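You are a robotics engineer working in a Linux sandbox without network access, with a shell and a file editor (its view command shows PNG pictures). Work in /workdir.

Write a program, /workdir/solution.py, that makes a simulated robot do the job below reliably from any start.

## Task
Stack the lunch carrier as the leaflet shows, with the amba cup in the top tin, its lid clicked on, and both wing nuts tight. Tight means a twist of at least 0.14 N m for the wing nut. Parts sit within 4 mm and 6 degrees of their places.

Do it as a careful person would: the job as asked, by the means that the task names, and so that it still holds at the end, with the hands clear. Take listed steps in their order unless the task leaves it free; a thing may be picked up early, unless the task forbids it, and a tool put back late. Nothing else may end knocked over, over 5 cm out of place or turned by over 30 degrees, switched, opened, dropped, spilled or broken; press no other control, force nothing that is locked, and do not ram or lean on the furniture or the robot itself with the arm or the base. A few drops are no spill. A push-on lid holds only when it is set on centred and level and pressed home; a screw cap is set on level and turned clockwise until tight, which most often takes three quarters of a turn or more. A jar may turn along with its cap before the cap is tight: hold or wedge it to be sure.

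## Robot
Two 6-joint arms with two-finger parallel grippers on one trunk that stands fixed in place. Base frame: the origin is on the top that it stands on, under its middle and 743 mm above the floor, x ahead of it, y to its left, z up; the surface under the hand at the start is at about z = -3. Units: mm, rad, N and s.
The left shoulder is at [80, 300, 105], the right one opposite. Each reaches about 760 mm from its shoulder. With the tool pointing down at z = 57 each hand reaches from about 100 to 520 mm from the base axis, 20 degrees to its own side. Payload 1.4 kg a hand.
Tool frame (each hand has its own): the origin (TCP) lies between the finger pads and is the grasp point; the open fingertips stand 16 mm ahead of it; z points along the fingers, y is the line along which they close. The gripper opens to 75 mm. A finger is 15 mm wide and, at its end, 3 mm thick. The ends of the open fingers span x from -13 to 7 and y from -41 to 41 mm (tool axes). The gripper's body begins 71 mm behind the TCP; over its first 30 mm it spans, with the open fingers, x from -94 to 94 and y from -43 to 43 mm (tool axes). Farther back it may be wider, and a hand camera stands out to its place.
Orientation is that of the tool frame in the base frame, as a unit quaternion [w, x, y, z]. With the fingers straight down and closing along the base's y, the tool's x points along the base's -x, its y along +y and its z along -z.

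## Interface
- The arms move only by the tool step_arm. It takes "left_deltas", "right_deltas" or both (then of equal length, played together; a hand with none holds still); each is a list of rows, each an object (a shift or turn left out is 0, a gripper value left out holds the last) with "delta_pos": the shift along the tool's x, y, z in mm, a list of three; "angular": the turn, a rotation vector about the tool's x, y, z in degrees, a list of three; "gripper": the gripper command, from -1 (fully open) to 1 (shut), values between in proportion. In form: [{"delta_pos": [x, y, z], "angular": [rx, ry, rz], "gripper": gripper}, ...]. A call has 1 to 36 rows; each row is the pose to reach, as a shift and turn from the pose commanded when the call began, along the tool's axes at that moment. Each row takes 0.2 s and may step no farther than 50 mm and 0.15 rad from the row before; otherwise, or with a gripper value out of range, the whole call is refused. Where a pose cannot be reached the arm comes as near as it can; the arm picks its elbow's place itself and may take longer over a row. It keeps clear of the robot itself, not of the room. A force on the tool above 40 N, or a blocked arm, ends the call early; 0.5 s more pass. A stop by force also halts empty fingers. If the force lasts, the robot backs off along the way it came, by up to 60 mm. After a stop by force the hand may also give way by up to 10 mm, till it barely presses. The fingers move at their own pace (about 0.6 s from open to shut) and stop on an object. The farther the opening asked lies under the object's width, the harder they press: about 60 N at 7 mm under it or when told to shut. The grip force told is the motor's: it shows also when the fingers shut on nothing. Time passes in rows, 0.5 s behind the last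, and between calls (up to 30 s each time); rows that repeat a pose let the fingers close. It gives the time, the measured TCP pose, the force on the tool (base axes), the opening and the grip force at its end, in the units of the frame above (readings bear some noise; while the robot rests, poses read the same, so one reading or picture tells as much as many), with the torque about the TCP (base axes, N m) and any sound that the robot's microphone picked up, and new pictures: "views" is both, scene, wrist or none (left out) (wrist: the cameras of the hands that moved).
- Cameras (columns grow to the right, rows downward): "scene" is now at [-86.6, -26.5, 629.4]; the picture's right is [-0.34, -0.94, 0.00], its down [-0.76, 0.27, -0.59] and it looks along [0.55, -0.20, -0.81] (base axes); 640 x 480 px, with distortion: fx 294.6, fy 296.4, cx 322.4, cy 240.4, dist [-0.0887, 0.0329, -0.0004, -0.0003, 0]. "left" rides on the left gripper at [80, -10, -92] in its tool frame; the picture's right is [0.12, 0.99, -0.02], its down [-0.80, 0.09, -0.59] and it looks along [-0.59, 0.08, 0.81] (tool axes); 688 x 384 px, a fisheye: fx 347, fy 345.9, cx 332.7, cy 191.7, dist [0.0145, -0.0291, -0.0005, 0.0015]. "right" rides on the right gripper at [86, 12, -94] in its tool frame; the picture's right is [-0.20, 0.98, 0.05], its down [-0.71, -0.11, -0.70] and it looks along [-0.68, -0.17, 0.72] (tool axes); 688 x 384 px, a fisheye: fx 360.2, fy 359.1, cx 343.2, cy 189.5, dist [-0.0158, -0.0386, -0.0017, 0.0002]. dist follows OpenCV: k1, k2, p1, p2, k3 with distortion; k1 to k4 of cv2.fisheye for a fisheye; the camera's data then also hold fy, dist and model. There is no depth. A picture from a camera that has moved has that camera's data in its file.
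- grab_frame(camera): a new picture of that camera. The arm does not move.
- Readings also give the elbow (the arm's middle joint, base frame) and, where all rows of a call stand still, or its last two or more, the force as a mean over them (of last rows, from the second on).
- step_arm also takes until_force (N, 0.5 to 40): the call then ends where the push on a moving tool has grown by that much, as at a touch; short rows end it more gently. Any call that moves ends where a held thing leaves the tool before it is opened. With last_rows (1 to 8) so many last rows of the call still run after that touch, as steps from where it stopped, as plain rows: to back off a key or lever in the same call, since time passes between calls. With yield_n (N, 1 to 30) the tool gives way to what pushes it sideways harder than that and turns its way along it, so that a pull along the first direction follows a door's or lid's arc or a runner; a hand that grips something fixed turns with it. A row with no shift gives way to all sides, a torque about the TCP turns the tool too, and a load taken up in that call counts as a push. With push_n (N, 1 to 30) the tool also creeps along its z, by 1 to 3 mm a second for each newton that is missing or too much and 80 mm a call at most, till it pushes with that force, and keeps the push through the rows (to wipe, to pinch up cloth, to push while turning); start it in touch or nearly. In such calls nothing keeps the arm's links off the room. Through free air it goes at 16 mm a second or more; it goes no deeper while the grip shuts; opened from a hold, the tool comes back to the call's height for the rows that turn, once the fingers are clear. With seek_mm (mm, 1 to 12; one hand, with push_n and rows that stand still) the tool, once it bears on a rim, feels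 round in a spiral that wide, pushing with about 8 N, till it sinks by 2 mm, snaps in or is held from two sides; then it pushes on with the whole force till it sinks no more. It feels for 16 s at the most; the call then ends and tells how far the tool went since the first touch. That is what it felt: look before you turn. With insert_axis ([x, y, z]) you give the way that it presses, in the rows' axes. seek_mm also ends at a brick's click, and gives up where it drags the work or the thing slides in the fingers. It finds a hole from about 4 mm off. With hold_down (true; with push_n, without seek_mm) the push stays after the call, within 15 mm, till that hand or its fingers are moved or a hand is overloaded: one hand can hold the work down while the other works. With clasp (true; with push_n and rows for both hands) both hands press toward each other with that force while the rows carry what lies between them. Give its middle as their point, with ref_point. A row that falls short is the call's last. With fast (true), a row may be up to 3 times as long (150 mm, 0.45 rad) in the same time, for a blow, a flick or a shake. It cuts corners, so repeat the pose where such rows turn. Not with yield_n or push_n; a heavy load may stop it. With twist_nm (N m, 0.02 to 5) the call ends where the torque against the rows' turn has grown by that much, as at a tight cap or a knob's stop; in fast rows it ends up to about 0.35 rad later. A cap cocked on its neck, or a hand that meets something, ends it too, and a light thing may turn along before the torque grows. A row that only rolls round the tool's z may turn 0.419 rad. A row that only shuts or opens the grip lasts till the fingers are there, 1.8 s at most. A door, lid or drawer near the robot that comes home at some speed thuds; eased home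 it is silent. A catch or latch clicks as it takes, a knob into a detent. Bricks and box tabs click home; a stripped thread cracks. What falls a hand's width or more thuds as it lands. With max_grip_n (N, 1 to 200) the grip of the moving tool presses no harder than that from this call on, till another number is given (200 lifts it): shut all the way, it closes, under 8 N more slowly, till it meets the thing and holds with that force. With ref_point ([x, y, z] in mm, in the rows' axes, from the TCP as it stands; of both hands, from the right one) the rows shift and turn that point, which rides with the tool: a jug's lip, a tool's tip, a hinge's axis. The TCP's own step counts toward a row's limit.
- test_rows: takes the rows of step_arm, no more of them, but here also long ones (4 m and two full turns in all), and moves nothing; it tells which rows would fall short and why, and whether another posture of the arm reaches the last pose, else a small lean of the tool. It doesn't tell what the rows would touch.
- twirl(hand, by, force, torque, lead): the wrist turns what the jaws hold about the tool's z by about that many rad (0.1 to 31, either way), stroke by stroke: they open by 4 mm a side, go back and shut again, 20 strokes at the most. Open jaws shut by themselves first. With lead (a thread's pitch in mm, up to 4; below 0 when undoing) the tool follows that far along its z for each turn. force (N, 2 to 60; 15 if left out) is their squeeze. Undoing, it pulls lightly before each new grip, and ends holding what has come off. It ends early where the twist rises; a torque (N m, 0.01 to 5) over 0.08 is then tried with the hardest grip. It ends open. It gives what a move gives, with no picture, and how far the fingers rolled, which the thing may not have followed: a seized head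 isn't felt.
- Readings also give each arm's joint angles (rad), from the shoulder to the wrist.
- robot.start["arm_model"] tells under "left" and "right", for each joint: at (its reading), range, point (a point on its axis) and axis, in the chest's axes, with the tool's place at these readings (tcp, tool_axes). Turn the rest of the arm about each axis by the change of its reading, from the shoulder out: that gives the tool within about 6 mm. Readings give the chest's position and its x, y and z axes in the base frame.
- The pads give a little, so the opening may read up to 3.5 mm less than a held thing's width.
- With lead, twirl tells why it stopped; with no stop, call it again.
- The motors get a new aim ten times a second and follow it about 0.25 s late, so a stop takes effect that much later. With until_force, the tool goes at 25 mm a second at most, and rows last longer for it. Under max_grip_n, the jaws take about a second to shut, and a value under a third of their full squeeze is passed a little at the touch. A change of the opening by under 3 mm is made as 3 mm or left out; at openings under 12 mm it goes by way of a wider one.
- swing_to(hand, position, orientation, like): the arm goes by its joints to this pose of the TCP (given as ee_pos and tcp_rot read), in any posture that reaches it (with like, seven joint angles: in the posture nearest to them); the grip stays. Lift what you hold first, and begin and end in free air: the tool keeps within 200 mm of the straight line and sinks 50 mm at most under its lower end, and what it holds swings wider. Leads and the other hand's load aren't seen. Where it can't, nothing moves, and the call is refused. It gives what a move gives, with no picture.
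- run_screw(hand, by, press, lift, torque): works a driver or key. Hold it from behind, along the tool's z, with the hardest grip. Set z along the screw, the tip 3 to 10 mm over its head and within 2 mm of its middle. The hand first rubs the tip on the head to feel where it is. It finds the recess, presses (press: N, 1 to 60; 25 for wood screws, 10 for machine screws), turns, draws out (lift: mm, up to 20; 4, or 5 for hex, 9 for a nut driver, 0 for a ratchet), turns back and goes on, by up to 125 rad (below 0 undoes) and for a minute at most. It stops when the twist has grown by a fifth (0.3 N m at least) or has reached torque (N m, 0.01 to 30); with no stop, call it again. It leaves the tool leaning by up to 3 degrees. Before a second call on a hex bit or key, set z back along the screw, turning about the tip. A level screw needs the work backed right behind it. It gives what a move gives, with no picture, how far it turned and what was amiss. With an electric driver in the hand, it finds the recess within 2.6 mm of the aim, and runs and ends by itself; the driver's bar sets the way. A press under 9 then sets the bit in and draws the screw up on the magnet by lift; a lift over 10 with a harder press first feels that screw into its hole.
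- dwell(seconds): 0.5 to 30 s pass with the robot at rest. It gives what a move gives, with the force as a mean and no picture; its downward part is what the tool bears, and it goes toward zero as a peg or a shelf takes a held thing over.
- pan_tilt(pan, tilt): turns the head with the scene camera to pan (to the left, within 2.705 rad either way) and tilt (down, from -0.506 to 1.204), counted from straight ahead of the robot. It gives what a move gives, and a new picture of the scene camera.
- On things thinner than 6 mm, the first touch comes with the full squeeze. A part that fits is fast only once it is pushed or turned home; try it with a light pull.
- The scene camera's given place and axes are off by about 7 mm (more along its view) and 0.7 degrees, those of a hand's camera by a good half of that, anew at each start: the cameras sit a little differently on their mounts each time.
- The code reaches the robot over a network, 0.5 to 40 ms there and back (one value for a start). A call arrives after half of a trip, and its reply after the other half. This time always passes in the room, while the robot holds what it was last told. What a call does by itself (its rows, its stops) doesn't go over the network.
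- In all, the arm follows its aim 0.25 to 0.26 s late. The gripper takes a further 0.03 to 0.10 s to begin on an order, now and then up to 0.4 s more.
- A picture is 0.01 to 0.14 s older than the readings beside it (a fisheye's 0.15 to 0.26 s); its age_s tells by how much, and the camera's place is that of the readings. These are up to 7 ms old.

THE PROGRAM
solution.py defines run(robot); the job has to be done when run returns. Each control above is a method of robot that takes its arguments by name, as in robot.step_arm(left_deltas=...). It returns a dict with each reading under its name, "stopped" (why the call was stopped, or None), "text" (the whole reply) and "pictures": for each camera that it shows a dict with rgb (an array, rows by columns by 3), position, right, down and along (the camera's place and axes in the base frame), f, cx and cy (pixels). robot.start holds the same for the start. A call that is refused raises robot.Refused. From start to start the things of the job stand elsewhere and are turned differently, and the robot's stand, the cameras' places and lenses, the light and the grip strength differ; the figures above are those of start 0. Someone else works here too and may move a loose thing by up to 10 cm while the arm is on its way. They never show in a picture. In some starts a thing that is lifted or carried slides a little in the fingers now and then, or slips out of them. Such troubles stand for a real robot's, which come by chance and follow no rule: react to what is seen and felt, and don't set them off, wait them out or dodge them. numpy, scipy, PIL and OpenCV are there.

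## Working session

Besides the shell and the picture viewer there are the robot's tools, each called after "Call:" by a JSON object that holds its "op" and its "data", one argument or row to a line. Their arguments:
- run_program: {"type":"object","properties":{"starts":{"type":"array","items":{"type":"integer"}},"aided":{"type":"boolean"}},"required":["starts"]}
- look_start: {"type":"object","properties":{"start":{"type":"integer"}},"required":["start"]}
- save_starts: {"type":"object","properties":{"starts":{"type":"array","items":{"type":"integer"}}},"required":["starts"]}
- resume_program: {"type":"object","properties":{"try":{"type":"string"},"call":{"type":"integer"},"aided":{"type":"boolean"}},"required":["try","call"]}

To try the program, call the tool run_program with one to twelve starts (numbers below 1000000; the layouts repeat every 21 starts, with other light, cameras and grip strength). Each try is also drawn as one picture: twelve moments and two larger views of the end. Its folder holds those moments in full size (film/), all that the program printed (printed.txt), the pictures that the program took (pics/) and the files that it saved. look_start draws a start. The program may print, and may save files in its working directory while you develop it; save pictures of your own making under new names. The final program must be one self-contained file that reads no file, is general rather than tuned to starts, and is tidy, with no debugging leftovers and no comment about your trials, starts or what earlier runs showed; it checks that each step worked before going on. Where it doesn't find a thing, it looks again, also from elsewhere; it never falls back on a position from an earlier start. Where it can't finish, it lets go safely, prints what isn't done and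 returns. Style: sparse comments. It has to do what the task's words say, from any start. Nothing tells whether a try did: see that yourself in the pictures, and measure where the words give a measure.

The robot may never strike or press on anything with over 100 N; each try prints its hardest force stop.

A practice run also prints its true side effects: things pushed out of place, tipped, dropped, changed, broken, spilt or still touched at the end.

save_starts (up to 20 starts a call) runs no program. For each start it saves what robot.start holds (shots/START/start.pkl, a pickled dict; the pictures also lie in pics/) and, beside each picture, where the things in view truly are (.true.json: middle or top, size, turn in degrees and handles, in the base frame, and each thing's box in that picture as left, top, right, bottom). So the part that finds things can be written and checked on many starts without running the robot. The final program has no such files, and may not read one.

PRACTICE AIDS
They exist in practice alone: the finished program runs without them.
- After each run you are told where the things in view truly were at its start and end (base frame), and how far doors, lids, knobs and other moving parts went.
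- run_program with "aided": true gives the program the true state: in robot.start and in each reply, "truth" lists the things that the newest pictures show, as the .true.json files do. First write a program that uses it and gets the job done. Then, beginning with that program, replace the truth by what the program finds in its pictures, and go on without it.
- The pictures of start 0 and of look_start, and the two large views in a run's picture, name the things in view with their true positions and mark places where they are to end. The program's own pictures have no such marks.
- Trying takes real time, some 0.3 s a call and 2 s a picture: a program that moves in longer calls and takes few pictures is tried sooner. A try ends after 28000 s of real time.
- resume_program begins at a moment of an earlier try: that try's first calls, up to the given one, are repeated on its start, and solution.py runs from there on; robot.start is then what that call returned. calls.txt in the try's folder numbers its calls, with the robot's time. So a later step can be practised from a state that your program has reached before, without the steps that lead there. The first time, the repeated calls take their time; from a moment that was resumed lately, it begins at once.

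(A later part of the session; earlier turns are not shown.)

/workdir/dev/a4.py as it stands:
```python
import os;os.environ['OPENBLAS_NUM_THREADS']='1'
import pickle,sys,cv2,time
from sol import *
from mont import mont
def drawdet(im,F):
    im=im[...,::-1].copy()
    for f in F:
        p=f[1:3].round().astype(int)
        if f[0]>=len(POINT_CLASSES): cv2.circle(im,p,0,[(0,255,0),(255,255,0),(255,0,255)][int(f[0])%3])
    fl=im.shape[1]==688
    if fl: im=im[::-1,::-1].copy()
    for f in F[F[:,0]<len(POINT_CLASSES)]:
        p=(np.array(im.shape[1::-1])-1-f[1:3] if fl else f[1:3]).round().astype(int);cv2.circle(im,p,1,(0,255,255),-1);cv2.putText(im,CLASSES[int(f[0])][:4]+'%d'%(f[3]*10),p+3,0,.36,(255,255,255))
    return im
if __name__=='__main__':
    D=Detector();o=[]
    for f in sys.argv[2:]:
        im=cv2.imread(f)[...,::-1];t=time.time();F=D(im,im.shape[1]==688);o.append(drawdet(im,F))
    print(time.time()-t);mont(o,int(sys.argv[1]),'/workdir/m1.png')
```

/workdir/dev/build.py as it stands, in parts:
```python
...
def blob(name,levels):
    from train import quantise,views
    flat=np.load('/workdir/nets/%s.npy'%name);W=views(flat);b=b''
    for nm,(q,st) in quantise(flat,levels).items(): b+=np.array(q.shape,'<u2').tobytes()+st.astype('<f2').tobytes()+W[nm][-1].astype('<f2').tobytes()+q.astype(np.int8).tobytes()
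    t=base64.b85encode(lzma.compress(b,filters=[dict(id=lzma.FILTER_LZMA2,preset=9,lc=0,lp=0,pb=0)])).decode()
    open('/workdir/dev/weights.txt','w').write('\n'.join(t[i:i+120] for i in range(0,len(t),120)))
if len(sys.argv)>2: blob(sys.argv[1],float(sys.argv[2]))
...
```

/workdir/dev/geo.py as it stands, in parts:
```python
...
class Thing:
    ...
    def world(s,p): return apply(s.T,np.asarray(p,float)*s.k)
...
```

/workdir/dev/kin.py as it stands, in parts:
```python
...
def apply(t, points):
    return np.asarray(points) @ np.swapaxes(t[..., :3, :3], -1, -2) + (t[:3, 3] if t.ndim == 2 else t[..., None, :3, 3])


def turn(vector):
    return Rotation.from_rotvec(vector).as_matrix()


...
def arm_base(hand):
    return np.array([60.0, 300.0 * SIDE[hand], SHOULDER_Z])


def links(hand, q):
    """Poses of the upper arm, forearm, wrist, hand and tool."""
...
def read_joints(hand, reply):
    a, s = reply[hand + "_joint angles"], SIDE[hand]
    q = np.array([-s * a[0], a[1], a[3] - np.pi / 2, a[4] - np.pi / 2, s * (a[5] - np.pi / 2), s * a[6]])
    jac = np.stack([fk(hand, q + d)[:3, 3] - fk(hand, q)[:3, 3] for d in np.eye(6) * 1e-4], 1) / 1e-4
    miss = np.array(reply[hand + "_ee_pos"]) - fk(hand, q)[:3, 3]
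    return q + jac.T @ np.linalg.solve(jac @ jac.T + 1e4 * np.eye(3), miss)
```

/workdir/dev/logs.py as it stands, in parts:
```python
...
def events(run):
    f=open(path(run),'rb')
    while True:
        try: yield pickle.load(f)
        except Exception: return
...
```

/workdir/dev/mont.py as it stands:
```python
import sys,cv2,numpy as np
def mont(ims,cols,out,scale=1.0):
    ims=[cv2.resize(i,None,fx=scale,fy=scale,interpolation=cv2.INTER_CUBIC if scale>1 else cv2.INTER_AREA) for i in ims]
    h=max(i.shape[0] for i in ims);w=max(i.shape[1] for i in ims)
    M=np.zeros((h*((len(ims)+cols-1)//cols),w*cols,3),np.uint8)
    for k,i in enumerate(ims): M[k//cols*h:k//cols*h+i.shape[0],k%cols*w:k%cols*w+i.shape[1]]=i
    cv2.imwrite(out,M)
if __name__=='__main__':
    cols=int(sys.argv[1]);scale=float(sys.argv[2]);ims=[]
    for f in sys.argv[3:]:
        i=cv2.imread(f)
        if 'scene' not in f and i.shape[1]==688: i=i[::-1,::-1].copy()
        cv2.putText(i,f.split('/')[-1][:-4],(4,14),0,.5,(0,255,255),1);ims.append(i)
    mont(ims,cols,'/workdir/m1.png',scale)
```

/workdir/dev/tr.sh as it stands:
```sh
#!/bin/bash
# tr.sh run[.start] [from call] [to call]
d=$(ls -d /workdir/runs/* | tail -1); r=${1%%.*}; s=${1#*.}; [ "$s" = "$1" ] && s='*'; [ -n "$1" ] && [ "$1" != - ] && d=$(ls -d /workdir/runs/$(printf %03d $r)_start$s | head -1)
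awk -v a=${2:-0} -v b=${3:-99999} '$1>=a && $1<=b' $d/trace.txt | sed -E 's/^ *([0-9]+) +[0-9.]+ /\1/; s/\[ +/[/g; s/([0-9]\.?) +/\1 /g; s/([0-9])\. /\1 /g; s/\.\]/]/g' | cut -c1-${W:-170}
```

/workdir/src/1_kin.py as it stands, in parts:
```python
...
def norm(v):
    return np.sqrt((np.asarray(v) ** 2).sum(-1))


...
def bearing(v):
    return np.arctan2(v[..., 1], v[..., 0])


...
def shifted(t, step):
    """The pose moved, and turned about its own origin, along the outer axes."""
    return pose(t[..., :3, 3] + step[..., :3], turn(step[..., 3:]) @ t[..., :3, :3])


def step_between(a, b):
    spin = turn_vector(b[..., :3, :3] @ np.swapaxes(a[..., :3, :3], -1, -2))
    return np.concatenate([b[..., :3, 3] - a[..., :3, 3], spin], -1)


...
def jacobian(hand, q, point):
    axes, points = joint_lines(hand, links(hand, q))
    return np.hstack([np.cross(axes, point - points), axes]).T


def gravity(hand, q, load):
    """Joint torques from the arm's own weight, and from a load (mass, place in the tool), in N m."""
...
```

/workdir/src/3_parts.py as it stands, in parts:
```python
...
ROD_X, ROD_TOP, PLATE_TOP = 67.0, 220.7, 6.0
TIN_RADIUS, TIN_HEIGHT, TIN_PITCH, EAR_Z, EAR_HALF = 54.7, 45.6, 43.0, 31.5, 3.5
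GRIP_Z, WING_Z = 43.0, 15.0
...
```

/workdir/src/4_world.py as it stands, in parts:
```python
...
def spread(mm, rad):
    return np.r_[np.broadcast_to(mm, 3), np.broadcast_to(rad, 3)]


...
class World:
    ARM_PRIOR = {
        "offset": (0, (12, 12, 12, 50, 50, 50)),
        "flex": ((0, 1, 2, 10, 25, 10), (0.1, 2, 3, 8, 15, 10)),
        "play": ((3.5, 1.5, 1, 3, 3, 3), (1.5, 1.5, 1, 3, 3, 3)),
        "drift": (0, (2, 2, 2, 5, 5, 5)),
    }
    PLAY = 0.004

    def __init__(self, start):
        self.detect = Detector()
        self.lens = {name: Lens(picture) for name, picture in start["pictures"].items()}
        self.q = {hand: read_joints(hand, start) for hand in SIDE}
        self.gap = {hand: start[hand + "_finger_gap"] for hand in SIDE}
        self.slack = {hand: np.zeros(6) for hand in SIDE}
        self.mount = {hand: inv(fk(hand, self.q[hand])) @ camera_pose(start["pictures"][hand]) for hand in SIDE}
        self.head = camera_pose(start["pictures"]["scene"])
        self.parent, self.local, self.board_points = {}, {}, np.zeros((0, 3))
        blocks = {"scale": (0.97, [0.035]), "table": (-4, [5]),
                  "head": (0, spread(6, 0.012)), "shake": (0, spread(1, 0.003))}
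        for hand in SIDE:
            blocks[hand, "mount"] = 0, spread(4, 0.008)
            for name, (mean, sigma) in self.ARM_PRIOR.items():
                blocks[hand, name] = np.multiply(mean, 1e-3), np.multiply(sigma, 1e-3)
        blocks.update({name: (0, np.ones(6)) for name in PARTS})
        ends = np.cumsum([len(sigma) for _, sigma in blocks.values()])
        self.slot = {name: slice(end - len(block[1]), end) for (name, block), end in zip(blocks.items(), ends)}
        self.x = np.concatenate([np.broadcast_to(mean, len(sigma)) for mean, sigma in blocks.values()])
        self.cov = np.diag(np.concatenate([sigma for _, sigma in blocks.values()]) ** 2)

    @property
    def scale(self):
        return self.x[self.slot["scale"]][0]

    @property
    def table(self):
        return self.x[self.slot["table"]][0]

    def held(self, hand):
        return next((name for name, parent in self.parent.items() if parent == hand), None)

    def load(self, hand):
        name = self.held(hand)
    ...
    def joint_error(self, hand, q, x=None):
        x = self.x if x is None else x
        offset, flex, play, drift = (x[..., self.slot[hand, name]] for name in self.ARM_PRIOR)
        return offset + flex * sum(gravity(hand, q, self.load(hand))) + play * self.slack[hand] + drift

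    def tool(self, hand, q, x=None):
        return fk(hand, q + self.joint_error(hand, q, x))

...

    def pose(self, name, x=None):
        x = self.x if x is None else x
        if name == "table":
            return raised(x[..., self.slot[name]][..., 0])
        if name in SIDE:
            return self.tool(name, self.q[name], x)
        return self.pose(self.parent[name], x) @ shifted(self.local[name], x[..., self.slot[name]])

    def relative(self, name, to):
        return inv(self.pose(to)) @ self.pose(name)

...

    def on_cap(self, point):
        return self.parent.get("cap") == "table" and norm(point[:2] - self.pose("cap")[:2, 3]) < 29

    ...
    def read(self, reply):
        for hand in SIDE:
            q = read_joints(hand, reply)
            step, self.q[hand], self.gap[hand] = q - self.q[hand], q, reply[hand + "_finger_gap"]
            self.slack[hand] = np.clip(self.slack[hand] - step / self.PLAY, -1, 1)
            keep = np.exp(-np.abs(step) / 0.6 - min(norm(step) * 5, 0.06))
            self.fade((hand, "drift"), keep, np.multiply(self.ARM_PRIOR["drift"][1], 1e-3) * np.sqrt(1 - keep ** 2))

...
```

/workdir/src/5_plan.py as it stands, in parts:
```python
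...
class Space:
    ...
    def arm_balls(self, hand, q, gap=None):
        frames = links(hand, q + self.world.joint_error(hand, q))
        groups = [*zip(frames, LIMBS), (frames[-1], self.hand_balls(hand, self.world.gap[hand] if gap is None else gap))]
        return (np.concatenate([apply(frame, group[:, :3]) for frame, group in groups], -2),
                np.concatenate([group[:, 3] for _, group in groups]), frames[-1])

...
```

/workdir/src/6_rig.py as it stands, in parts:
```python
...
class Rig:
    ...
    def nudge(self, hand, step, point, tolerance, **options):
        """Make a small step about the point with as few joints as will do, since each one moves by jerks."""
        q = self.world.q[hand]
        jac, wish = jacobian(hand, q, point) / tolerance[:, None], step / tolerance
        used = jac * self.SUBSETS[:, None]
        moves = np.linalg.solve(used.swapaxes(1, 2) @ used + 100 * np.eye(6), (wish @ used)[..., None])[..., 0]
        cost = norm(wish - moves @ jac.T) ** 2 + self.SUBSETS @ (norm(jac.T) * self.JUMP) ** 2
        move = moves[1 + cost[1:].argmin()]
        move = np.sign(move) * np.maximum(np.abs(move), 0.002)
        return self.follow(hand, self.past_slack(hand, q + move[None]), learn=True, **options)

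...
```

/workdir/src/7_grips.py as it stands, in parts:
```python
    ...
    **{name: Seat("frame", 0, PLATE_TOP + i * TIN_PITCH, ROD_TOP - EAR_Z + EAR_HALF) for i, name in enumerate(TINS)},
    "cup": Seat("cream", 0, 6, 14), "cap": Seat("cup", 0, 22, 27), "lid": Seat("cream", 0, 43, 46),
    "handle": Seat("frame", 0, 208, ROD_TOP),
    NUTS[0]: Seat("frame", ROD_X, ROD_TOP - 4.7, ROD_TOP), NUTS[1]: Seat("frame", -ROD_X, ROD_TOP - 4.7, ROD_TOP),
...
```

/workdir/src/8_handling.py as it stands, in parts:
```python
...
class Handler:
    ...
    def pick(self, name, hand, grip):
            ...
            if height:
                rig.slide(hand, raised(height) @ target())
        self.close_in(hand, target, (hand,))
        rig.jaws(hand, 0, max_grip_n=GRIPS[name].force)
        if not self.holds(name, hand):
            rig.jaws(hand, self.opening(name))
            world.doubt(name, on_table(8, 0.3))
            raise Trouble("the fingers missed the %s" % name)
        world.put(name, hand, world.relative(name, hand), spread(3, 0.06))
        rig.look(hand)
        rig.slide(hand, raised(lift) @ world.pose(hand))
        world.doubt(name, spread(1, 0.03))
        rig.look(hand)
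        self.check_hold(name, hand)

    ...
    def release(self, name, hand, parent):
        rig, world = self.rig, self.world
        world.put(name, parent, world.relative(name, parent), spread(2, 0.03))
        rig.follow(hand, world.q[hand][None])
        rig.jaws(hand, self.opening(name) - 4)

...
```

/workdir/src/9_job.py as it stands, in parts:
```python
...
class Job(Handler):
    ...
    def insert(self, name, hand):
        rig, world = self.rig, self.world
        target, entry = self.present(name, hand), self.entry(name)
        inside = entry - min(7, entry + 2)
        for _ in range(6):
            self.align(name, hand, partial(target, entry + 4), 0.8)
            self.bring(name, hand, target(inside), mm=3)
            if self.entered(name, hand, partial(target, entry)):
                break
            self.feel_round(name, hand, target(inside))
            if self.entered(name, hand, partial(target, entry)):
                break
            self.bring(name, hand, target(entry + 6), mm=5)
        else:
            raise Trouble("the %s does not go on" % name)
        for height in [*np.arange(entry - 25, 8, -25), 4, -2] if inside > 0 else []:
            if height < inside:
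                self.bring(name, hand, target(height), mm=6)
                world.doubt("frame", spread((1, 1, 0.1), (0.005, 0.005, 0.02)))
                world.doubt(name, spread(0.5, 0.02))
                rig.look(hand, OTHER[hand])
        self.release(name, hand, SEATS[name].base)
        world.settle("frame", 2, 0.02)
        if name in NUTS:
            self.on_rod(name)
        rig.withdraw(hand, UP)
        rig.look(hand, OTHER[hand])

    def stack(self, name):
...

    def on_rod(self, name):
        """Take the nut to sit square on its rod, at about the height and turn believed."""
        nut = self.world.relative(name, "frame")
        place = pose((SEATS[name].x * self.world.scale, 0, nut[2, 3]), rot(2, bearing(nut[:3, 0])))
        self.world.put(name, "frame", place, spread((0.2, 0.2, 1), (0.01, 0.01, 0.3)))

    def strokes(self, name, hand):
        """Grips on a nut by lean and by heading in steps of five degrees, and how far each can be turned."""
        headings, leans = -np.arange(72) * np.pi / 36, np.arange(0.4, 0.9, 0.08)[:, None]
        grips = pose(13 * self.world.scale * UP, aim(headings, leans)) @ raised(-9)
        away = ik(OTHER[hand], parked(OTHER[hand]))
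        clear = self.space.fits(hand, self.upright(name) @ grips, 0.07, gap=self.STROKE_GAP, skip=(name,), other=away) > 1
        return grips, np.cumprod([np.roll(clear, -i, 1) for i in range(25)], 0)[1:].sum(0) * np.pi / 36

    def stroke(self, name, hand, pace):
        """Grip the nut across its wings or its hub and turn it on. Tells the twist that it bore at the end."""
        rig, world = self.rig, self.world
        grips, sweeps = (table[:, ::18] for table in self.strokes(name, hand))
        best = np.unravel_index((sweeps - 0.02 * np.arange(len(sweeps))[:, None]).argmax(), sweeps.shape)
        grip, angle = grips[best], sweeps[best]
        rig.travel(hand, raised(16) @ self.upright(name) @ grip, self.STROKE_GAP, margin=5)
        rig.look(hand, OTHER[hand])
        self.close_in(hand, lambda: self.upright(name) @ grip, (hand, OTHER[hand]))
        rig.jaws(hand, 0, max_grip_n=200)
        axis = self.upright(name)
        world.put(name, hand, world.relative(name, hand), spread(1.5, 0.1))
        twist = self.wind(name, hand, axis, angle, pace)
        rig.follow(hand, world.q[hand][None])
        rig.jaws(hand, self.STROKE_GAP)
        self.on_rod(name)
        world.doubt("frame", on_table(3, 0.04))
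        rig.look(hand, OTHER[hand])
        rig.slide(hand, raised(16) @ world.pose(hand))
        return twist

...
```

```bash
cd /workdir/dev; cat > armfit2.py <<'E'
from logs import *
from scipy.optimize import least_squares
np.set_printoptions(precision=1)
def data(run,h):
    Z=[z for z in pickle.load(open('/tmp/data/det/%s_cams.pkl'%run,'rb')) if z['cam']==h and z['score']>2.5 and z['parts']>=2]
    sl={};s=np.zeros(6);q0=None;n=-1
    for e in events(run):
        if e[0]=='call':
            n+=1
            if 'left_ee_pos' in e[3]: q=read_joints(h,e[3]);s=s if q0 is None else np.clip(s-(q-q0)/.004,-1,1);q0=q
            sl[n]=s
    o=[]
    for z in Z:
        r=z['reply'];q=read_joints(h,r)
        if o and np.abs(q-o[-1]['q']).max()<.002: continue
        load=(PARTS[z['held'][0]].mass,apply(inv(z['poses'][h])@z['poses'][z['held'][0]],20*UP)) if z['held'] else (0,UP)
        g,l=gravity(h,q,load);tau=jacobian(h,q,fk(h,q)[:3,3]).T@np.r_[np.multiply(r[h+'_contact_force'],1e-3),r[h+'_moment']]
        I=z['info']+np.diag(1/spread(100,.5)**2);W=np.linalg.inv(np.linalg.inv(I)+np.diag(spread(.4,.001)**2))
        o.append(dict(n=z['n'],q=q,g=g,l=l,tau=tau,d=sl[z['n']],M=inv(fk(h,q))@z['told'],C0=z['C0'],x=np.linalg.solve(I,z['grad']),L=np.linalg.cholesky(W).T))
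    return {k:np.array([a[k] for a in o]) for k in o[0]}
def fit(D,h,use,base=0,show=0):
    q=D['q'];g=D['g']+D['l'];F=dict(c=np.ones_like(q),g=g,l=D['l'],sg=np.tanh(g/.05),d=D['d'],tau=D['tau']-D['l'],lin=q,s=np.sin(q),co=np.cos(q),s2=np.sin(2*q),c2=np.cos(2*q));F=np.stack([F[u] for u in use],-1)
    def res(p,raw=0):
        dq=(F*p[12:].reshape(6,-1)).sum(-1)*1e-3;b=pose(arm_base(h));T=b@pose(p[:3],turn(p[3:6]*1e-3))@inv(b)@fk(h,q+dq)@D['M'][0]@pose(p[6:9],turn(p[9:12]*1e-3))
        e=step_between(pose(),inv(D['C0'])@T)-D['x'];r=(D['L']@e[...,None])[...,0]
        if raw: return r
        return np.r_[r.ravel(),p/np.r_[[base*8+.01]*6,[4]*3,[8]*3,[40]*(len(p)-12)]]
    s=least_squares(res,np.zeros(12+6*len(use)),loss='soft_l1');s=least_squares(res,s.x,loss='cauchy',f_scale=2);r=res(s.x,1)
    if show: print(s.x[:12]);print(s.x[12:].reshape(6,-1).T)
    return s.cost,np.median(norm(r)),r
if __name__=='__main__':
  for run in sys.argv[1:]:
    for h in SIDE:
        D=data(run,h);print(run,h,len(D['q']))
        print(*['%s%s: %.0f/%.1f;'%(u,'+B'*b,*fit(D,h,u.split(),b)[:2]) for u,b in(('c',0),('c g',0),('c g d',0),('c g d',1),('c g d sg',0),('c g d l',0),('c g d tau',0),('c g d lin',0),('c g d s co',0),('c g d sg lin',1))])
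E
timeout 570 python3 armfit2.py 25.13 25.11 17.4
```

```text
25.13 left 54
c: 372/4.3; c g: 332/4.2; c g d: 305/3.7; c g d+B: 188/2.8; c g d sg: 302/3.9; c g d l: 300/4.0; c g d tau: 292/4.0; c g d lin: 259/4.0; c g d s co: 208/2.8; c g d sg lin+B: 162/2.4;
25.13 right 60
c: 734/9.0; c g: 642/8.4; c g d: 617/7.5; c g d+B: 241/3.0; c g d sg: 592/5.8; c g d l: 577/6.9; c g d tau: 599/7.2; c g d lin: 571/5.2; c g d s co: 543/5.6; c g d sg lin+B: 221/2.6;
25.11 left 78
c: 521/3.8; c g: 340/2.8; c g d: 312/2.6; c g d+B: 164/2.1; c g d sg: 298/2.5; c g d l: 312/2.6; c g d tau: 309/2.6; c g d lin: 278/2.5; c g d s co: 268/2.4; c g d sg lin+B: 153/1.9;
25.11 right 22
c: 121/3.5; c g: 95/3.4; c g d: 89/3.4; c g d+B: 58/2.0; c g d sg: 87/3.0; c g d l: 89/3.4; c g d tau: 84/3.2; c g d lin: 70/2.2; c g d s co: 58/1.7; c g d sg lin+B: 46/1.7;
17.4 left 72
c: 379/3.4; c g: 371/3.2; c g d: 307/2.8; c g d+B: 199/2.1; c g d sg: 296/2.7; c g d l: 300/2.7; c g d tau: 301/2.7; c g d lin: 289/2.6; c g d s co: 267/2.6; c g d sg lin+B: 194/2.1;
17.4 right 13
c: 56/3.1; c g: 51/3.4; c g d: 49/3.3; c g d+B: 31/2.2; c g d sg: 48/3.3; c g d l: 43/2.6; c g d tau: 47/3.3; c g d lin: 40/2.6; c g d s co: 36/2.6; c g d sg lin+B: 28/2.1;
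```

```bash
cd /workdir/dev; python3 - <<'E'
from armfit2 import *
for run in('25.13','25.11','17.4'):
    for h in SIDE:
        D=data(run,h);print(run,h,np.abs(step_between(D['M'][0],D['M'])).max(0)*spread(1,1e3));fit(D,h,'c g d'.split(),3,1)
r=next(events('25.13'))[3];print(r['arm_model']['left'])
E
```

```text
25.13 left [0.3 0.5 0.5 1.8 2.2 2.4]
[ -3.5   1.3  -0.9  -7.1 -28.5   0.2   0.9  -0.2  -8.2   7.1   1.1   0.7]
[[  0.6  18.3   6.9 -17.3  -3.   -0.2]
 [ -0.    0.6  -0.8   6.9  13.5  -3. ]
 [  2.8   0.7   0.1   1.5   2.2   2.4]]
25.13 right [0.5 0.4 0.5 1.9 2.4 2.7]
[ 15.3  -0.3  -1.8  -5.2 -21.3  -0.8  -5.1   2.    0.5 -13.5   1.    4. ]
[[ -2.1  14.6  19.4  61.2  12.2 -22.4]
 [ -0.    0.6  -3.   13.5  22.5  -1. ]
 [  2.8   1.3  -0.2  -0.2   1.4   1.4]]
25.11 left [0.3 0.5 0.4 2.5 2.7 2.9]
[-21.4   3.3   3.9  -6.4 -12.4  -0.6  -0.3   1.8  -3.6  -7.   -0.8   1.5]
[[ -1.5  11.1 -17.8 -78.  -11.2 -52.3]
 [  0.    0.7   1.2   1.7  23.4 -27.2]
 [  1.3  -1.   -0.1   0.8   2.    3.2]]
25.11 right [0.1 0.4 0.6 1.7 1.8 1.4]
[-2.3  2.6  1.8 -2.9  1.2  2.9  3.   6.  -0.8 -0.3 -1.9 -2. ]
[[  8.2 -28.    8.5 -24.  -49.4 -34.2]
 [  0.    2.    0.9   9.9  15.7 -14.6]
 [  1.4   0.3  -0.2   1.2   0.8   1.5]]
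17.4 left [0.3 0.6 0.3 2.  2.2 2.2]
[ -2.5  -1.   -0.1  -1.5 -18.4  -1.4  -2.4  -1.2  -8.8  -1.2  -3.   -0.9]
[[ -3.8   7.6   7.  -18.4  20.3  -6. ]
 [ -0.    0.6  -0.    1.7  12.1  -1.4]
 [  3.    0.7   0.7   1.6   1.9   1.2]]
17.4 right [0.4 0.5 0.2 1.6 4.1 2.8]
[ -4.2  -2.6   2.9  -5.8 -14.5  -1.8  -1.9   2.5  -2.4   2.    4.3   3.4]
[[ -5.1  11.2   4.6 -26.8  23.   30.6]
 [  0.   -0.2   0.1   3.8  11.7 -10. ]
 [  1.8   0.9   1.7   2.   -0.5   0.2]]
{'at': [0.00977, 0.43057, 0.0, 1.34827, 1.36886, 1.55945, 0.01518], 'range': [[-2.58309, 3.01942], [-1.53589, 2.05949], [0.0, 0.0], [0.03491, 3.05433], [-1.53589, 1.53589], [0.03491, 3.10669], [-2.05949, 2.05949]], 'point': [[60.0, 300.0, -40.9], [80.0, 299.8, 0.0], [80.0, 299.8, 0.0], [190.2, 298.7, 239.9], [442.3, 296.3, 248.1], [481.3, 295.9, 173.8], [441.6, 295.9, 138.8]], 'axis': [[0.0, 0.0, -1.0], [0.0097, 1.0, 0.0], [0.0, 0.0, 0.0], [0.0097, 1.0, 0.0], [0.0097, 1.0, 0.0], [0.9999, -0.0097, -0.006], [0.0061, 0.0112, 0.9999]], 'slides': [False, False, False, False, False, False, False], 'tcp': [396.8, 294.2, 8.1], 'tool_axes': [[-1.0, -0.0055, 0.0062], [-0.0055, 0.9999, -0.0112], [-0.0061, -0.0112, -0.9999]]}
```

```bash
cd /workdir/dev; cat > armfit3.py <<'E'
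from armfit2 import *
def fit(D,h,use):
    q=D['q'];g=D['g']+D['l'];F=dict(c=np.ones_like(q),g=g,l=D['l'],sg=np.tanh(g/.05),d=D['d'],tau=D['tau']-D['l'],lin=q,s=np.sin(q),co=np.cos(q));use=use.split()+['M']
    U=spread(1,1e-3);pr=np.concatenate([dict(M=spread(4,8),B=spread(20,30),T=spread(20,60),W=spread(20,60)).get(u,[40]*6) for u in use])
    def res(p,raw=0):
        P=dict(zip(use,p.reshape(-1,6)));G=lambda k:P.get(k,np.zeros(6))*U
        dq=sum(F[u]*P[u]*1e-3 for u in use if u in F);b=pose(arm_base(h));T=shifted(shifted(b,G('B'))@inv(b)@fk(h,q+dq),G('W'))@shifted(pose(),G('T'))@D['M'][0]@shifted(pose(),G('M'))
        e=step_between(pose(),inv(D['C0'])@T)-D['x'];r=(D['L']@e[...,None])[...,0]
        return r if raw else np.r_[r.ravel(),p/pr]
    s=least_squares(res,np.zeros(6*len(use)),loss='soft_l1');s=least_squares(res,s.x,loss='cauchy',f_scale=2);r=res(s.x,1)
    return s.cost,np.median(norm(r)),dict(zip(use,s.x.reshape(-1,6).round().astype(int))),r
if __name__=='__main__':
  A={(run,h):data(run,h) for run in sys.argv[1].split() for h in SIDE}
  for u in sys.argv[2:]:
    R={k:fit(D,k[1],u.strip('!')) for k,D in A.items()};print('%-16s'%u,*['%4.0f/%.1f'%r[:2] for r in R.values()],' sum %.0f'%sum(r[0] for r in R.values()))
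    if '!' in u:
        for k,r in R.items(): print('   ',*['%s%s'%a for a in r[2].items()])
E
python3 armfit3.py '25.13 25.11 17.4' 'c g d' 'c g d B' 'c g d T!' 'c g d W' 'T' 'g d T' 'c g d T B!'
```

```text
c g d             305/3.7  617/7.5  312/2.6   89/3.4  307/2.8   49/3.3  sum 1680
c g d B           185/2.8  238/3.0  161/2.1   58/2.0  198/2.1   29/2.3  sum 870
c g d T!          303/3.7  616/7.5  306/2.6   88/3.4  304/2.8   48/3.4  sum 1664
    c[ -5 -10   8  -1   1   0] g[ 0  2 -1  5 15  6] d[2 1 0 2 2 2] T[ 7  0 -6 -7 -8  0] M[0 0 0 0 0 0]
    c[-27  49 -25  50   8  -1] g[ 0  0 -4 27 15 78] d[2 2 1 0 1 1] T[ -1  -3   1  -3 -14   3] M[0 0 0 0 0 0]
    c[-28 -89  32 -53 -14 -12] g[ 0  5 -1  4 64 15] d[ 3 -2  0  1  2  1] T[  3   0  -6 -23 -24  27] M[ 0  0  0 -1  0  1]
    c[ 19 -23  18 -21 -54 -13] g[ 0  1 -1  7 16 -6] d[ 2  0 -1  0  1  3] T[-4  4 -4  3  3 27] M[0 0 0 0 0 0]
    c[-9  1  3 -9 24 -1] g[  0   0  -1  -6   3 -13] d[3 1 0 2 2 2] T[ 8 -7 -5 -2  6  5] M[0 0 0 0 0 0]
    c[  0 -12  24 -24  14  12] g[ 0  1 -3 11  4  6] d[1 1 1 2 0 0] T[  1  -2  -5  -2  -5 -26] M[0 0 0 0 0 0]
c g d W           288/3.4  296/3.4  159/2.1   56/1.9  246/2.4   38/2.7  sum 1084
T                 398/5.2 1725/25.4 2343/25.5  483/21.5  635/5.0   94/4.8  sum 5677
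g d T             328/3.9  976/16.5  965/10.3  293/8.9  422/3.9   60/3.2  sum 3044
c g d T B!        183/2.8  236/3.0  160/2.1   57/2.0  196/2.1   28/2.2  sum 860
    c[  0  18   7 -17  -3   0] g[ 0  1 -1  7 13 -3] d[3 1 0 2 2 2] T[ 6  0 -5  0  7  0] B[ -3   1  -1  -7 -29   0] M[0 0 0 0 0 0]
    c[-2 15 19 61 12 -7] g[ 0  1 -3 14 23 -1] d[3 1 0 0 1 1] T[ -2  -5  -2  -1 -14  18] B[ 15   0  -2  -5 -21  -1] M[0 0 0 0 0 0]
    c[ -1  10 -18 -78 -11 -16] g[  0   1   1   1  23 -28] d[ 1 -1  0  1  2  3] T[ 0  1 -4 -2 -6 37] B[-21   3   4  -6 -12  -1] M[0 0 0 0 0 0]
    c[  7 -29  10 -24 -49 -11] g[  0   2   1  10  15 -14] d[1 0 0 1 1 2] T[-4  3 -4  3  0 23] B[-2  3  2 -3  1  4] M[0 0 0 0 0 0]
    c[ -3   8   7 -18  20  -2] g[ 0  1  0  2 12 -1] d[3 1 1 2 2 1] T[ 6 -4 -5  3 -2  6] B[ -2  -1   0  -2 -18  -2] M[0 0 0 0 0 0]
    c[ -4  11   4 -27  23  10] g[ 0  0  0  3 11 -9] d[ 2  1  2  2 -1  0] T[  0  -2  -3  -6   1 -21] B[ -4  -3   3  -6 -15  -2] M[0 0 0 0 0 0]
```

```bash
cd /workdir/dev; python3 armfit3.py '25.13 25.11 17.4' 'c B' 'c g B' 'c d B' 'c sg d B' 'c g sg d B!' 'c g d l B' 'c g d tau B!' 'c g tau B' 'c g d lin B'; python3 - <<'E'
from armfit3 import *
for run in('25.13','25.11','17.4'):
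    for h in SIDE:
        P=fit(data(run,h),h,'c g d B')[2];o=[]
        for p in((300,300,30),(500,300,30),(400,100,30),(300,0,30),(400,500,30),(400,300,170)):
            T=pose(np.multiply(p,(1,SIDE[h],1)),DOWN);q=ik(h,T);b=pose(arm_base(h));e=shifted(b,P['B']*spread(1,1e-3))@inv(b)@fk(h,q+1e-3*(P['c']+P['g']*gravity(h,q,(0,UP))[0]));o.append((e-T)[:3,3].round().astype(int))
        print(*o)
E
```

```text
c B               253/3.5  308/3.7  216/2.5   90/2.9  274/2.8   38/2.4  sum 1179
c g B             225/3.3  276/3.3  185/2.2   67/2.2  259/2.5   33/2.3  sum 1044
c d B             207/3.0  268/3.4  179/2.1   79/2.6  223/2.4   32/2.4  sum 988
c sg d B          198/2.9  262/3.4  160/2.0   54/2.1  207/2.4   31/2.3  sum 912
c g sg d B!       180/2.7  231/2.8  154/2.0   49/1.9  194/2.1   29/2.1  sum 838
    c[  1   9   2 -19  -3   0] g[  0   1   0   5  14 -16] sg[0 9 2 4 0 2] d[3 1 0 1 2 2] B[ -4   1  -1  -7 -29   0] M[ 1  0 -8  8  1  1]
    c[ -2   7  10  61  12 -23] g[ 0  1 -3 15 14 42] sg[ 0  7 10  0  3 -6] d[3 1 0 0 1 2] B[ 15   0  -2  -5 -23  -1] M[ -5   2   1 -14   1   4]
    c[ -2  -1  -4 -86 -10 -53] g[ 0  1  0  2 10  5] sg[  0  -1  -4   7   4 -14] d[ 2 -1  0  1  2  3] B[-21   3   4  -2  -6  -1] M[ 0  2 -4 -8 -1  1]
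    c[  7 -10  -6 -19 -51 -34] g[ 0  2  4  5  9 -2] sg[  0 -10  -6   3   7 -37] d[2 0 0 2 0 0] B[-3  3  3  4 -3  4] M[ 3  5  0 -2 -1 -1]
    c[ -4   4   3 -15  21  -5] g[ 0  1  0  2  8 63] sg[ 0  4  3 -2  1 -7] d[3 1 1 2 2 1] B[ -3  -1  -1  -1 -18  -2] M[-2 -1 -9 -2 -3 -1]
    c[ -5   6   3 -15  24  31] g[ 0  0  0  4 13 10] sg[  0   6   3 -15  -2  -4] d[2 1 2 2 0 0] B[ -4  -3   3  -7 -14  -3] M[-2  3 -2  2  4  3]
c g d l B         171/2.4  233/3.0  161/2.1   58/2.0  197/2.1   28/2.1  sum 849
c g d tau B!      177/2.7  229/2.8  160/2.0   57/1.9  193/2.1   28/2.2  sum 844
    c[  0  17  11 -20  -3   0] g[ 0  1 -1  8 10  0] d[2 1 0 2 2 2] tau[ 3 -2  2 -2 -2 12] B[ -3   2  -1  -7 -29   0] M[ 1  0 -8  8  1  1]
    c[ -2  14  15  63  12 -23] g[ 0  1 -3 12 23 21] d[3 1 0 0 1 1] tau[ 0  2 -1  1  0 22] B[ 15   0  -2  -5 -21  -1] M[ -5   2   1 -13   1   4]
    c[ -1  10 -14 -78 -11 -52] g[  0   1   1   2  23 -31] d[ 1 -1  0  1  2  3] tau[0 0 0 0 2 3] B[-21   3   3  -7 -13  -1] M[ 0  2 -4 -7 -1  1]
    c[  7 -24  10 -24 -50 -33] g[  0   1   0   9  14 -14] d[2 0 0 1 1 2] tau[ 1  0  0 -1  1 -8] B[-3  3  2 -4  3  4] M[ 3  6 -1  0 -2 -2]
    c[ -3   8   4 -16  20  -6] g[ 0  1  0  0 14  0] d[3 1 1 1 2 1] tau[ 0  1 -1  0  5  1] B[ -2  -1   0  -1 -18  -2] M[-2 -1 -9 -2 -3 -1]
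    c[ -4  10   7 -28  23  30] g[  0   0   0   4  15 -15] d[ 2  0  4  3 -1  0] tau[-1  1 -1 -1  6 -4] B[ -4  -3   3  -5 -16  -2] M[-2  2 -2  2  5  4]
c g tau B         209/3.0  255/2.8  178/2.2   63/2.2  234/2.2   31/2.1  sum 969
c g d lin B       162/2.4  220/2.7  152/2.0   54/1.7  195/2.1   27/2.1  sum 811
[1 0 0] [ 1  0 -2] [ 0  0 -1] [ 0  0 -3] [ 1  1 -4] [ 1  1 -1]
[-1  2  1] [-1  1 -1] [ 1 -7 -3] [  4 -12  -5] [ 1 10 -1] [0 2 0]
[2 2 3] [0 2 0] [-3 -7  2] [ -7 -12   3] [ 0 12 -1] [1 3 2]
[ 1 -1  2] [1 1 0] [ 2  2 -1] [ 2  3 -1] [-1  0  2] [1 0 2]
[ 0  1 -1] [ 1  0 -3] [ 1  0 -3] [ 1  0 -4] [ 0  1 -3] [ 1  1 -1]
[ 1 -2  2] [ 2 -4  3] [ 1 -1  1] [-1 -1  0] [ 2 -6  3] [ 2 -2  3]
```

```bash
cd /workdir; cat > dev/ed.py <<'E'
import glob
def F(k): return glob.glob('/workdir/src/%s_*.py'%k)[0] if isinstance(k,int) else '/workdir/dev/'+k
def sub(k,a,b,n=1):
    s=open(F(k)).read();assert a in s,(k,a);assert n!=1 or s.count(a)==1,('many',a);open(F(k),'w').write(s.replace(a,b))
def between(k,a,b,new):
    s=open(F(k)).read();i=s.index(a);j=s.index(b,i+1) if b else len(s);open(F(k),'w').write(s[:i]+new+s[j:])
E
cd dev; python3 - <<'E'
from ed import *
between(4,'    ARM_PRIOR = {','    PLAY =','''    ARM_PRIOR = {
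        "offset": ((0, 8, 4, 0, 0, 0), (7, 14, 13, 45, 40, 40)),
        "flex": ((0, 0.6, 0.3, 6, 17, 10), (0.1, 0.8, 1.5, 5, 7, 10)),
        "play": ((2.3, 0.8, 0.6, 1.3, 1.5, 1.7), (1, 0.8, 0.8, 1, 1, 1.2)),
        "drift": (0, (2, 2, 2, 4, 4, 4)),
    }
''')
sub(4,'''            blocks[hand, "mount"] = 0, spread(4, 0.008)
''','''            blocks[hand, "mount"] = 0, spread((3, 3, 6), 0.007)
            blocks[hand, "base"] = 0, spread(20, (0.012, 0.025, 0.002))
''')
sub(4,'''blocks.values()]) ** 2)

''','''blocks.values()]) ** 2)
        for hand in SIDE:
            self.trust_reading(hand)

    def trust_reading(self, hand):
        """Low in front of its shoulder a hand is within millimetres of its reading, whatever the joints' errors."""
        spots = np.array([(300, 300, 30), (500, 300, 30), (400, 100, 30), (400, 500, 30)]) * (1, SIDE[hand], 1)
        tries = np.vstack([self.x, self.x + 1e-5 * np.eye(len(self.x))])
        miss = (self.tool(hand, ik(hand, pose(spots, DOWN)), tries[:, None])[..., :3, 3] - spots).reshape(len(tries), -1)
        jac = (miss[1:] - miss[0]).T / 1e-5
        gain = self.cov @ jac.T @ np.linalg.inv(jac @ self.cov @ jac.T + np.diag(np.square([2.5] * 6 + [15, 30, 3] * 2)))
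        self.x, self.cov = self.x - gain @ miss[0], self.cov - gain @ jac @ self.cov

''')
between(4,'    def tool(self','    def pose(self','''    def stand(self, hand, x=None):
        """How the whole arm lies off its supposed place."""
        x = self.x if x is None else x
        return shifted(pose(arm_base(hand)), x[..., self.slot[hand, "base"]]) @ pose(-arm_base(hand))

    def tool(self, hand, q, x=None):
        return self.stand(hand, x) @ fk(hand, q + self.joint_error(hand, q, x))

    def joints(self, hand, tool):
        """The readings at which the tool truly stands at these poses."""
        q = ik(hand, inv(self.stand(hand)) @ tool)
        return q - self.joint_error(hand, q)

    def jacobian(self, hand, point):
        q = self.q[hand]
        return jacobian(hand, q + self.joint_error(hand, q), apply(inv(self.stand(hand)), point))

''')
sub(4,'''    def on_cap(''','''    def attach(self, name, parent, sigma):
        self.put(name, parent, self.relative(name, parent), sigma)

    def thread(self, name):
        """Take the nut to sit square on its rod, at about the height and turn believed."""
        nut = self.relative(name, "frame")
        place = pose((np.sign(nut[0, 3]) * ROD_X * self.scale, 0, nut[2, 3]), rot(2, bearing(nut[:3, 0])))
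        self.put(name, "frame", place, spread((0.2, 0.2, 1), (0.01, 0.01, 0.3)))

    def on_cap(''')
sub(5,'frames = links(hand, q + self.world.joint_error(hand, q))','frames = self.world.stand(hand) @ links(hand, q + self.world.joint_error(hand, q))')
sub(6,'jac, wish = jacobian(hand, q, point) /','jac, wish = self.world.jacobian(hand, point) /')
sub(8,'world.put(name, hand, world.relative(name, hand), spread(3, 0.06))','world.attach(name, hand, spread(3, 0.06))')
sub(8,'world.put(name, parent, world.relative(name, parent), spread(2, 0.03))','world.attach(name, parent, spread(2, 0.03))')
sub(9,'world.put(name, hand, world.relative(name, hand), spread(1.5, 0.1))','world.attach(name, hand, spread(1.5, 0.1))')
between(9,'    def on_rod(','    def strokes(','')
sub(9,'self.on_rod(name)','world.thread(name)',2)
sub(3,'54.7, 45.6, 43.0,','54.7, 45.6, 42.0,')
sub(7,'''Seat("cream", 0, 6, 14), "cap": Seat("cup", 0, 22, 27), "lid": Seat("cream", 0, 43, 46),
    "handle": Seat("frame", 0, 208, ROD_TOP)''','''Seat("cream", 0, 7, 14), "cap": Seat("cup", 0, 21, 27), "lid": Seat("cream", 0, 41, 46),
    "handle": Seat("frame", 0, 203, ROD_TOP)''')
E
python3 - <<'E'
from scipy.spatial.transform import Rotation
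import scipy,numpy as np;print(scipy.__version__,Rotation.from_rotvec(np.zeros((3,1,3))).as_matrix().shape)
E
./tr.sh 25.2 15 44 | cut -c1-140 | grep -v "see scene"; python3 view.py 25.13 3 md 256 414 426 500 501 562
```

```text
15.place_frame
15CHECKPOINT
15DONE standing the frame within reach [([363.0, 53.0, 94.0], 138.0, 0)] [([363.0, 53.0, 94.0], 138.0, 0)]
15persist nut fn
15.face [39.5 -69.1 -1.4]
15..gaze -0.504 1.36
16.stack nut
16..take nut {}
16...pick nut left T[0 12 18]/90
16....travel left T[57 -73 59]/166 45.5
18....see left green:1.0 cup:1.5 nut:2.7 secon:2.0 | frame[-0.6 0.3 -0.5 -0.4] nut[-0.8 -23.5 -0 0.4]
18....slide left T[56 -96 32]/167
20....see left green:1.0 cup:1.4 cap:1.4 nut:2.8 secon:1.2 | frame[-0.6 0.3 -0.5 -0.4] nut[-1.5 -20.1 -0.3 0.5]
20....slide left T[55 -93 20]/167
22....see left green:1.2 cup:1.1 cap:1.4 nut:2.9 secon:1.9 | frame[-0.6 0.3 -0.5 -0.4] nut[-1.1 -19.7 0.4 0.4]
22....close_in left fn (left)
22.....slide left T[56 -92 10]/166 5 learn=True
24.....see left green:0.7 cup:0.6 cap:1.4 nut:2.1 secon:2.1 | frame[-0.7 0.3 -0.6 -0.4] nut[0.8 -0.3 0.3 0 ]
24.....nudge left [1.8 0.8 -15.5 -0 -0 0 ] [52.3 -73.3 14.5] [1 1 1 0 0 0]
26.....see left green:0.9 cup:0.9 cap:1.6 nut:2.2 secon:1.5 | frame[-0.5 0.3 -0.6 -0.4] nut[0.5 -0.2 0.3 -0 ]
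26.....nudge left [1.6 0.3 -14.1 -0 -0 -0 ] [52.2 -72.7 13.2] [1 1 1 0 0 0]
28.....see left green:0.9 cup:1.2 cap:1.4 nut:2.7 secon:1.0 | frame[-0.5 0.3 -0.6 -0.4] nut[0.6 -0.2 0.3 -0 ]
28.....nudge left [1.3 0.1 -13.8 -0 -0 -0 ] [52.6 -72.5 12.9] [1 1 1 0 0 0]
30.....see left green:0.6 cup:0.9 cap:1.5 nut:2.8 secon:0.8 | frame[-0.5 0.3 -0.5 -0.4] nut[0.6 -0.1 0.3 -0 ]
30.....nudge left [1.3 -0.2 -13.5 0 0 -0 ] [52.6 -72.2 12.5] [1 1 1 0 0 0]
31....jaws left 0 max_grip_n=40
32.... -> 6.1
32....jaws left 45.5
33.... -> 44.8
33....TROUBLE the fingers missed the nut
33.recover
33..travel left T[250 480 230]/-137 rest=1
34..sweep
34...gaze -1.15 0.95
35...gaze -0.4 0.95
36...gaze 0.4 0.95
37...gaze 1.15 0.95
38.face [36.9 -47.3 -1.7]
38..gaze -0.62 1.26
39.stack nut
39..take nut {}
39...pick nut left T[0 12 16]/90
39....travel left T[53 -43 60]/-166 45.5
41....see left blue:1.7 cap:0.5 lid:0.7 nut:1.8 secon:2.0 | frame[-0.7 0.3 -0.5 -0.5] nut[-0.1 0.1 0 0 ]
41....slide left T[53 -43 32]/-165
42.....! step_arm  left hand out of reach, approached as far as the arm can: row 1 (row 1: the arm would meet the robot's body; short by 19.
42.....TROUBLE the left arm fell short
42.recover
42..travel left T[250 480 230]/-137 rest=1
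43..sweep
43...gaze -1.15 0.95
44...gaze -0.4 0.95Traceback (most recent call last):
  File "<stdin>", line 2, in <module>
  File "scipy/spatial/transform/_rotation.pyx", line 1280, in scipy.spatial.transform._rotation.Rotation.from_rotvec
ValueError: Expected `rot_vec` to have shape (3,) or (N, 3), got (3, 1, 3)
```

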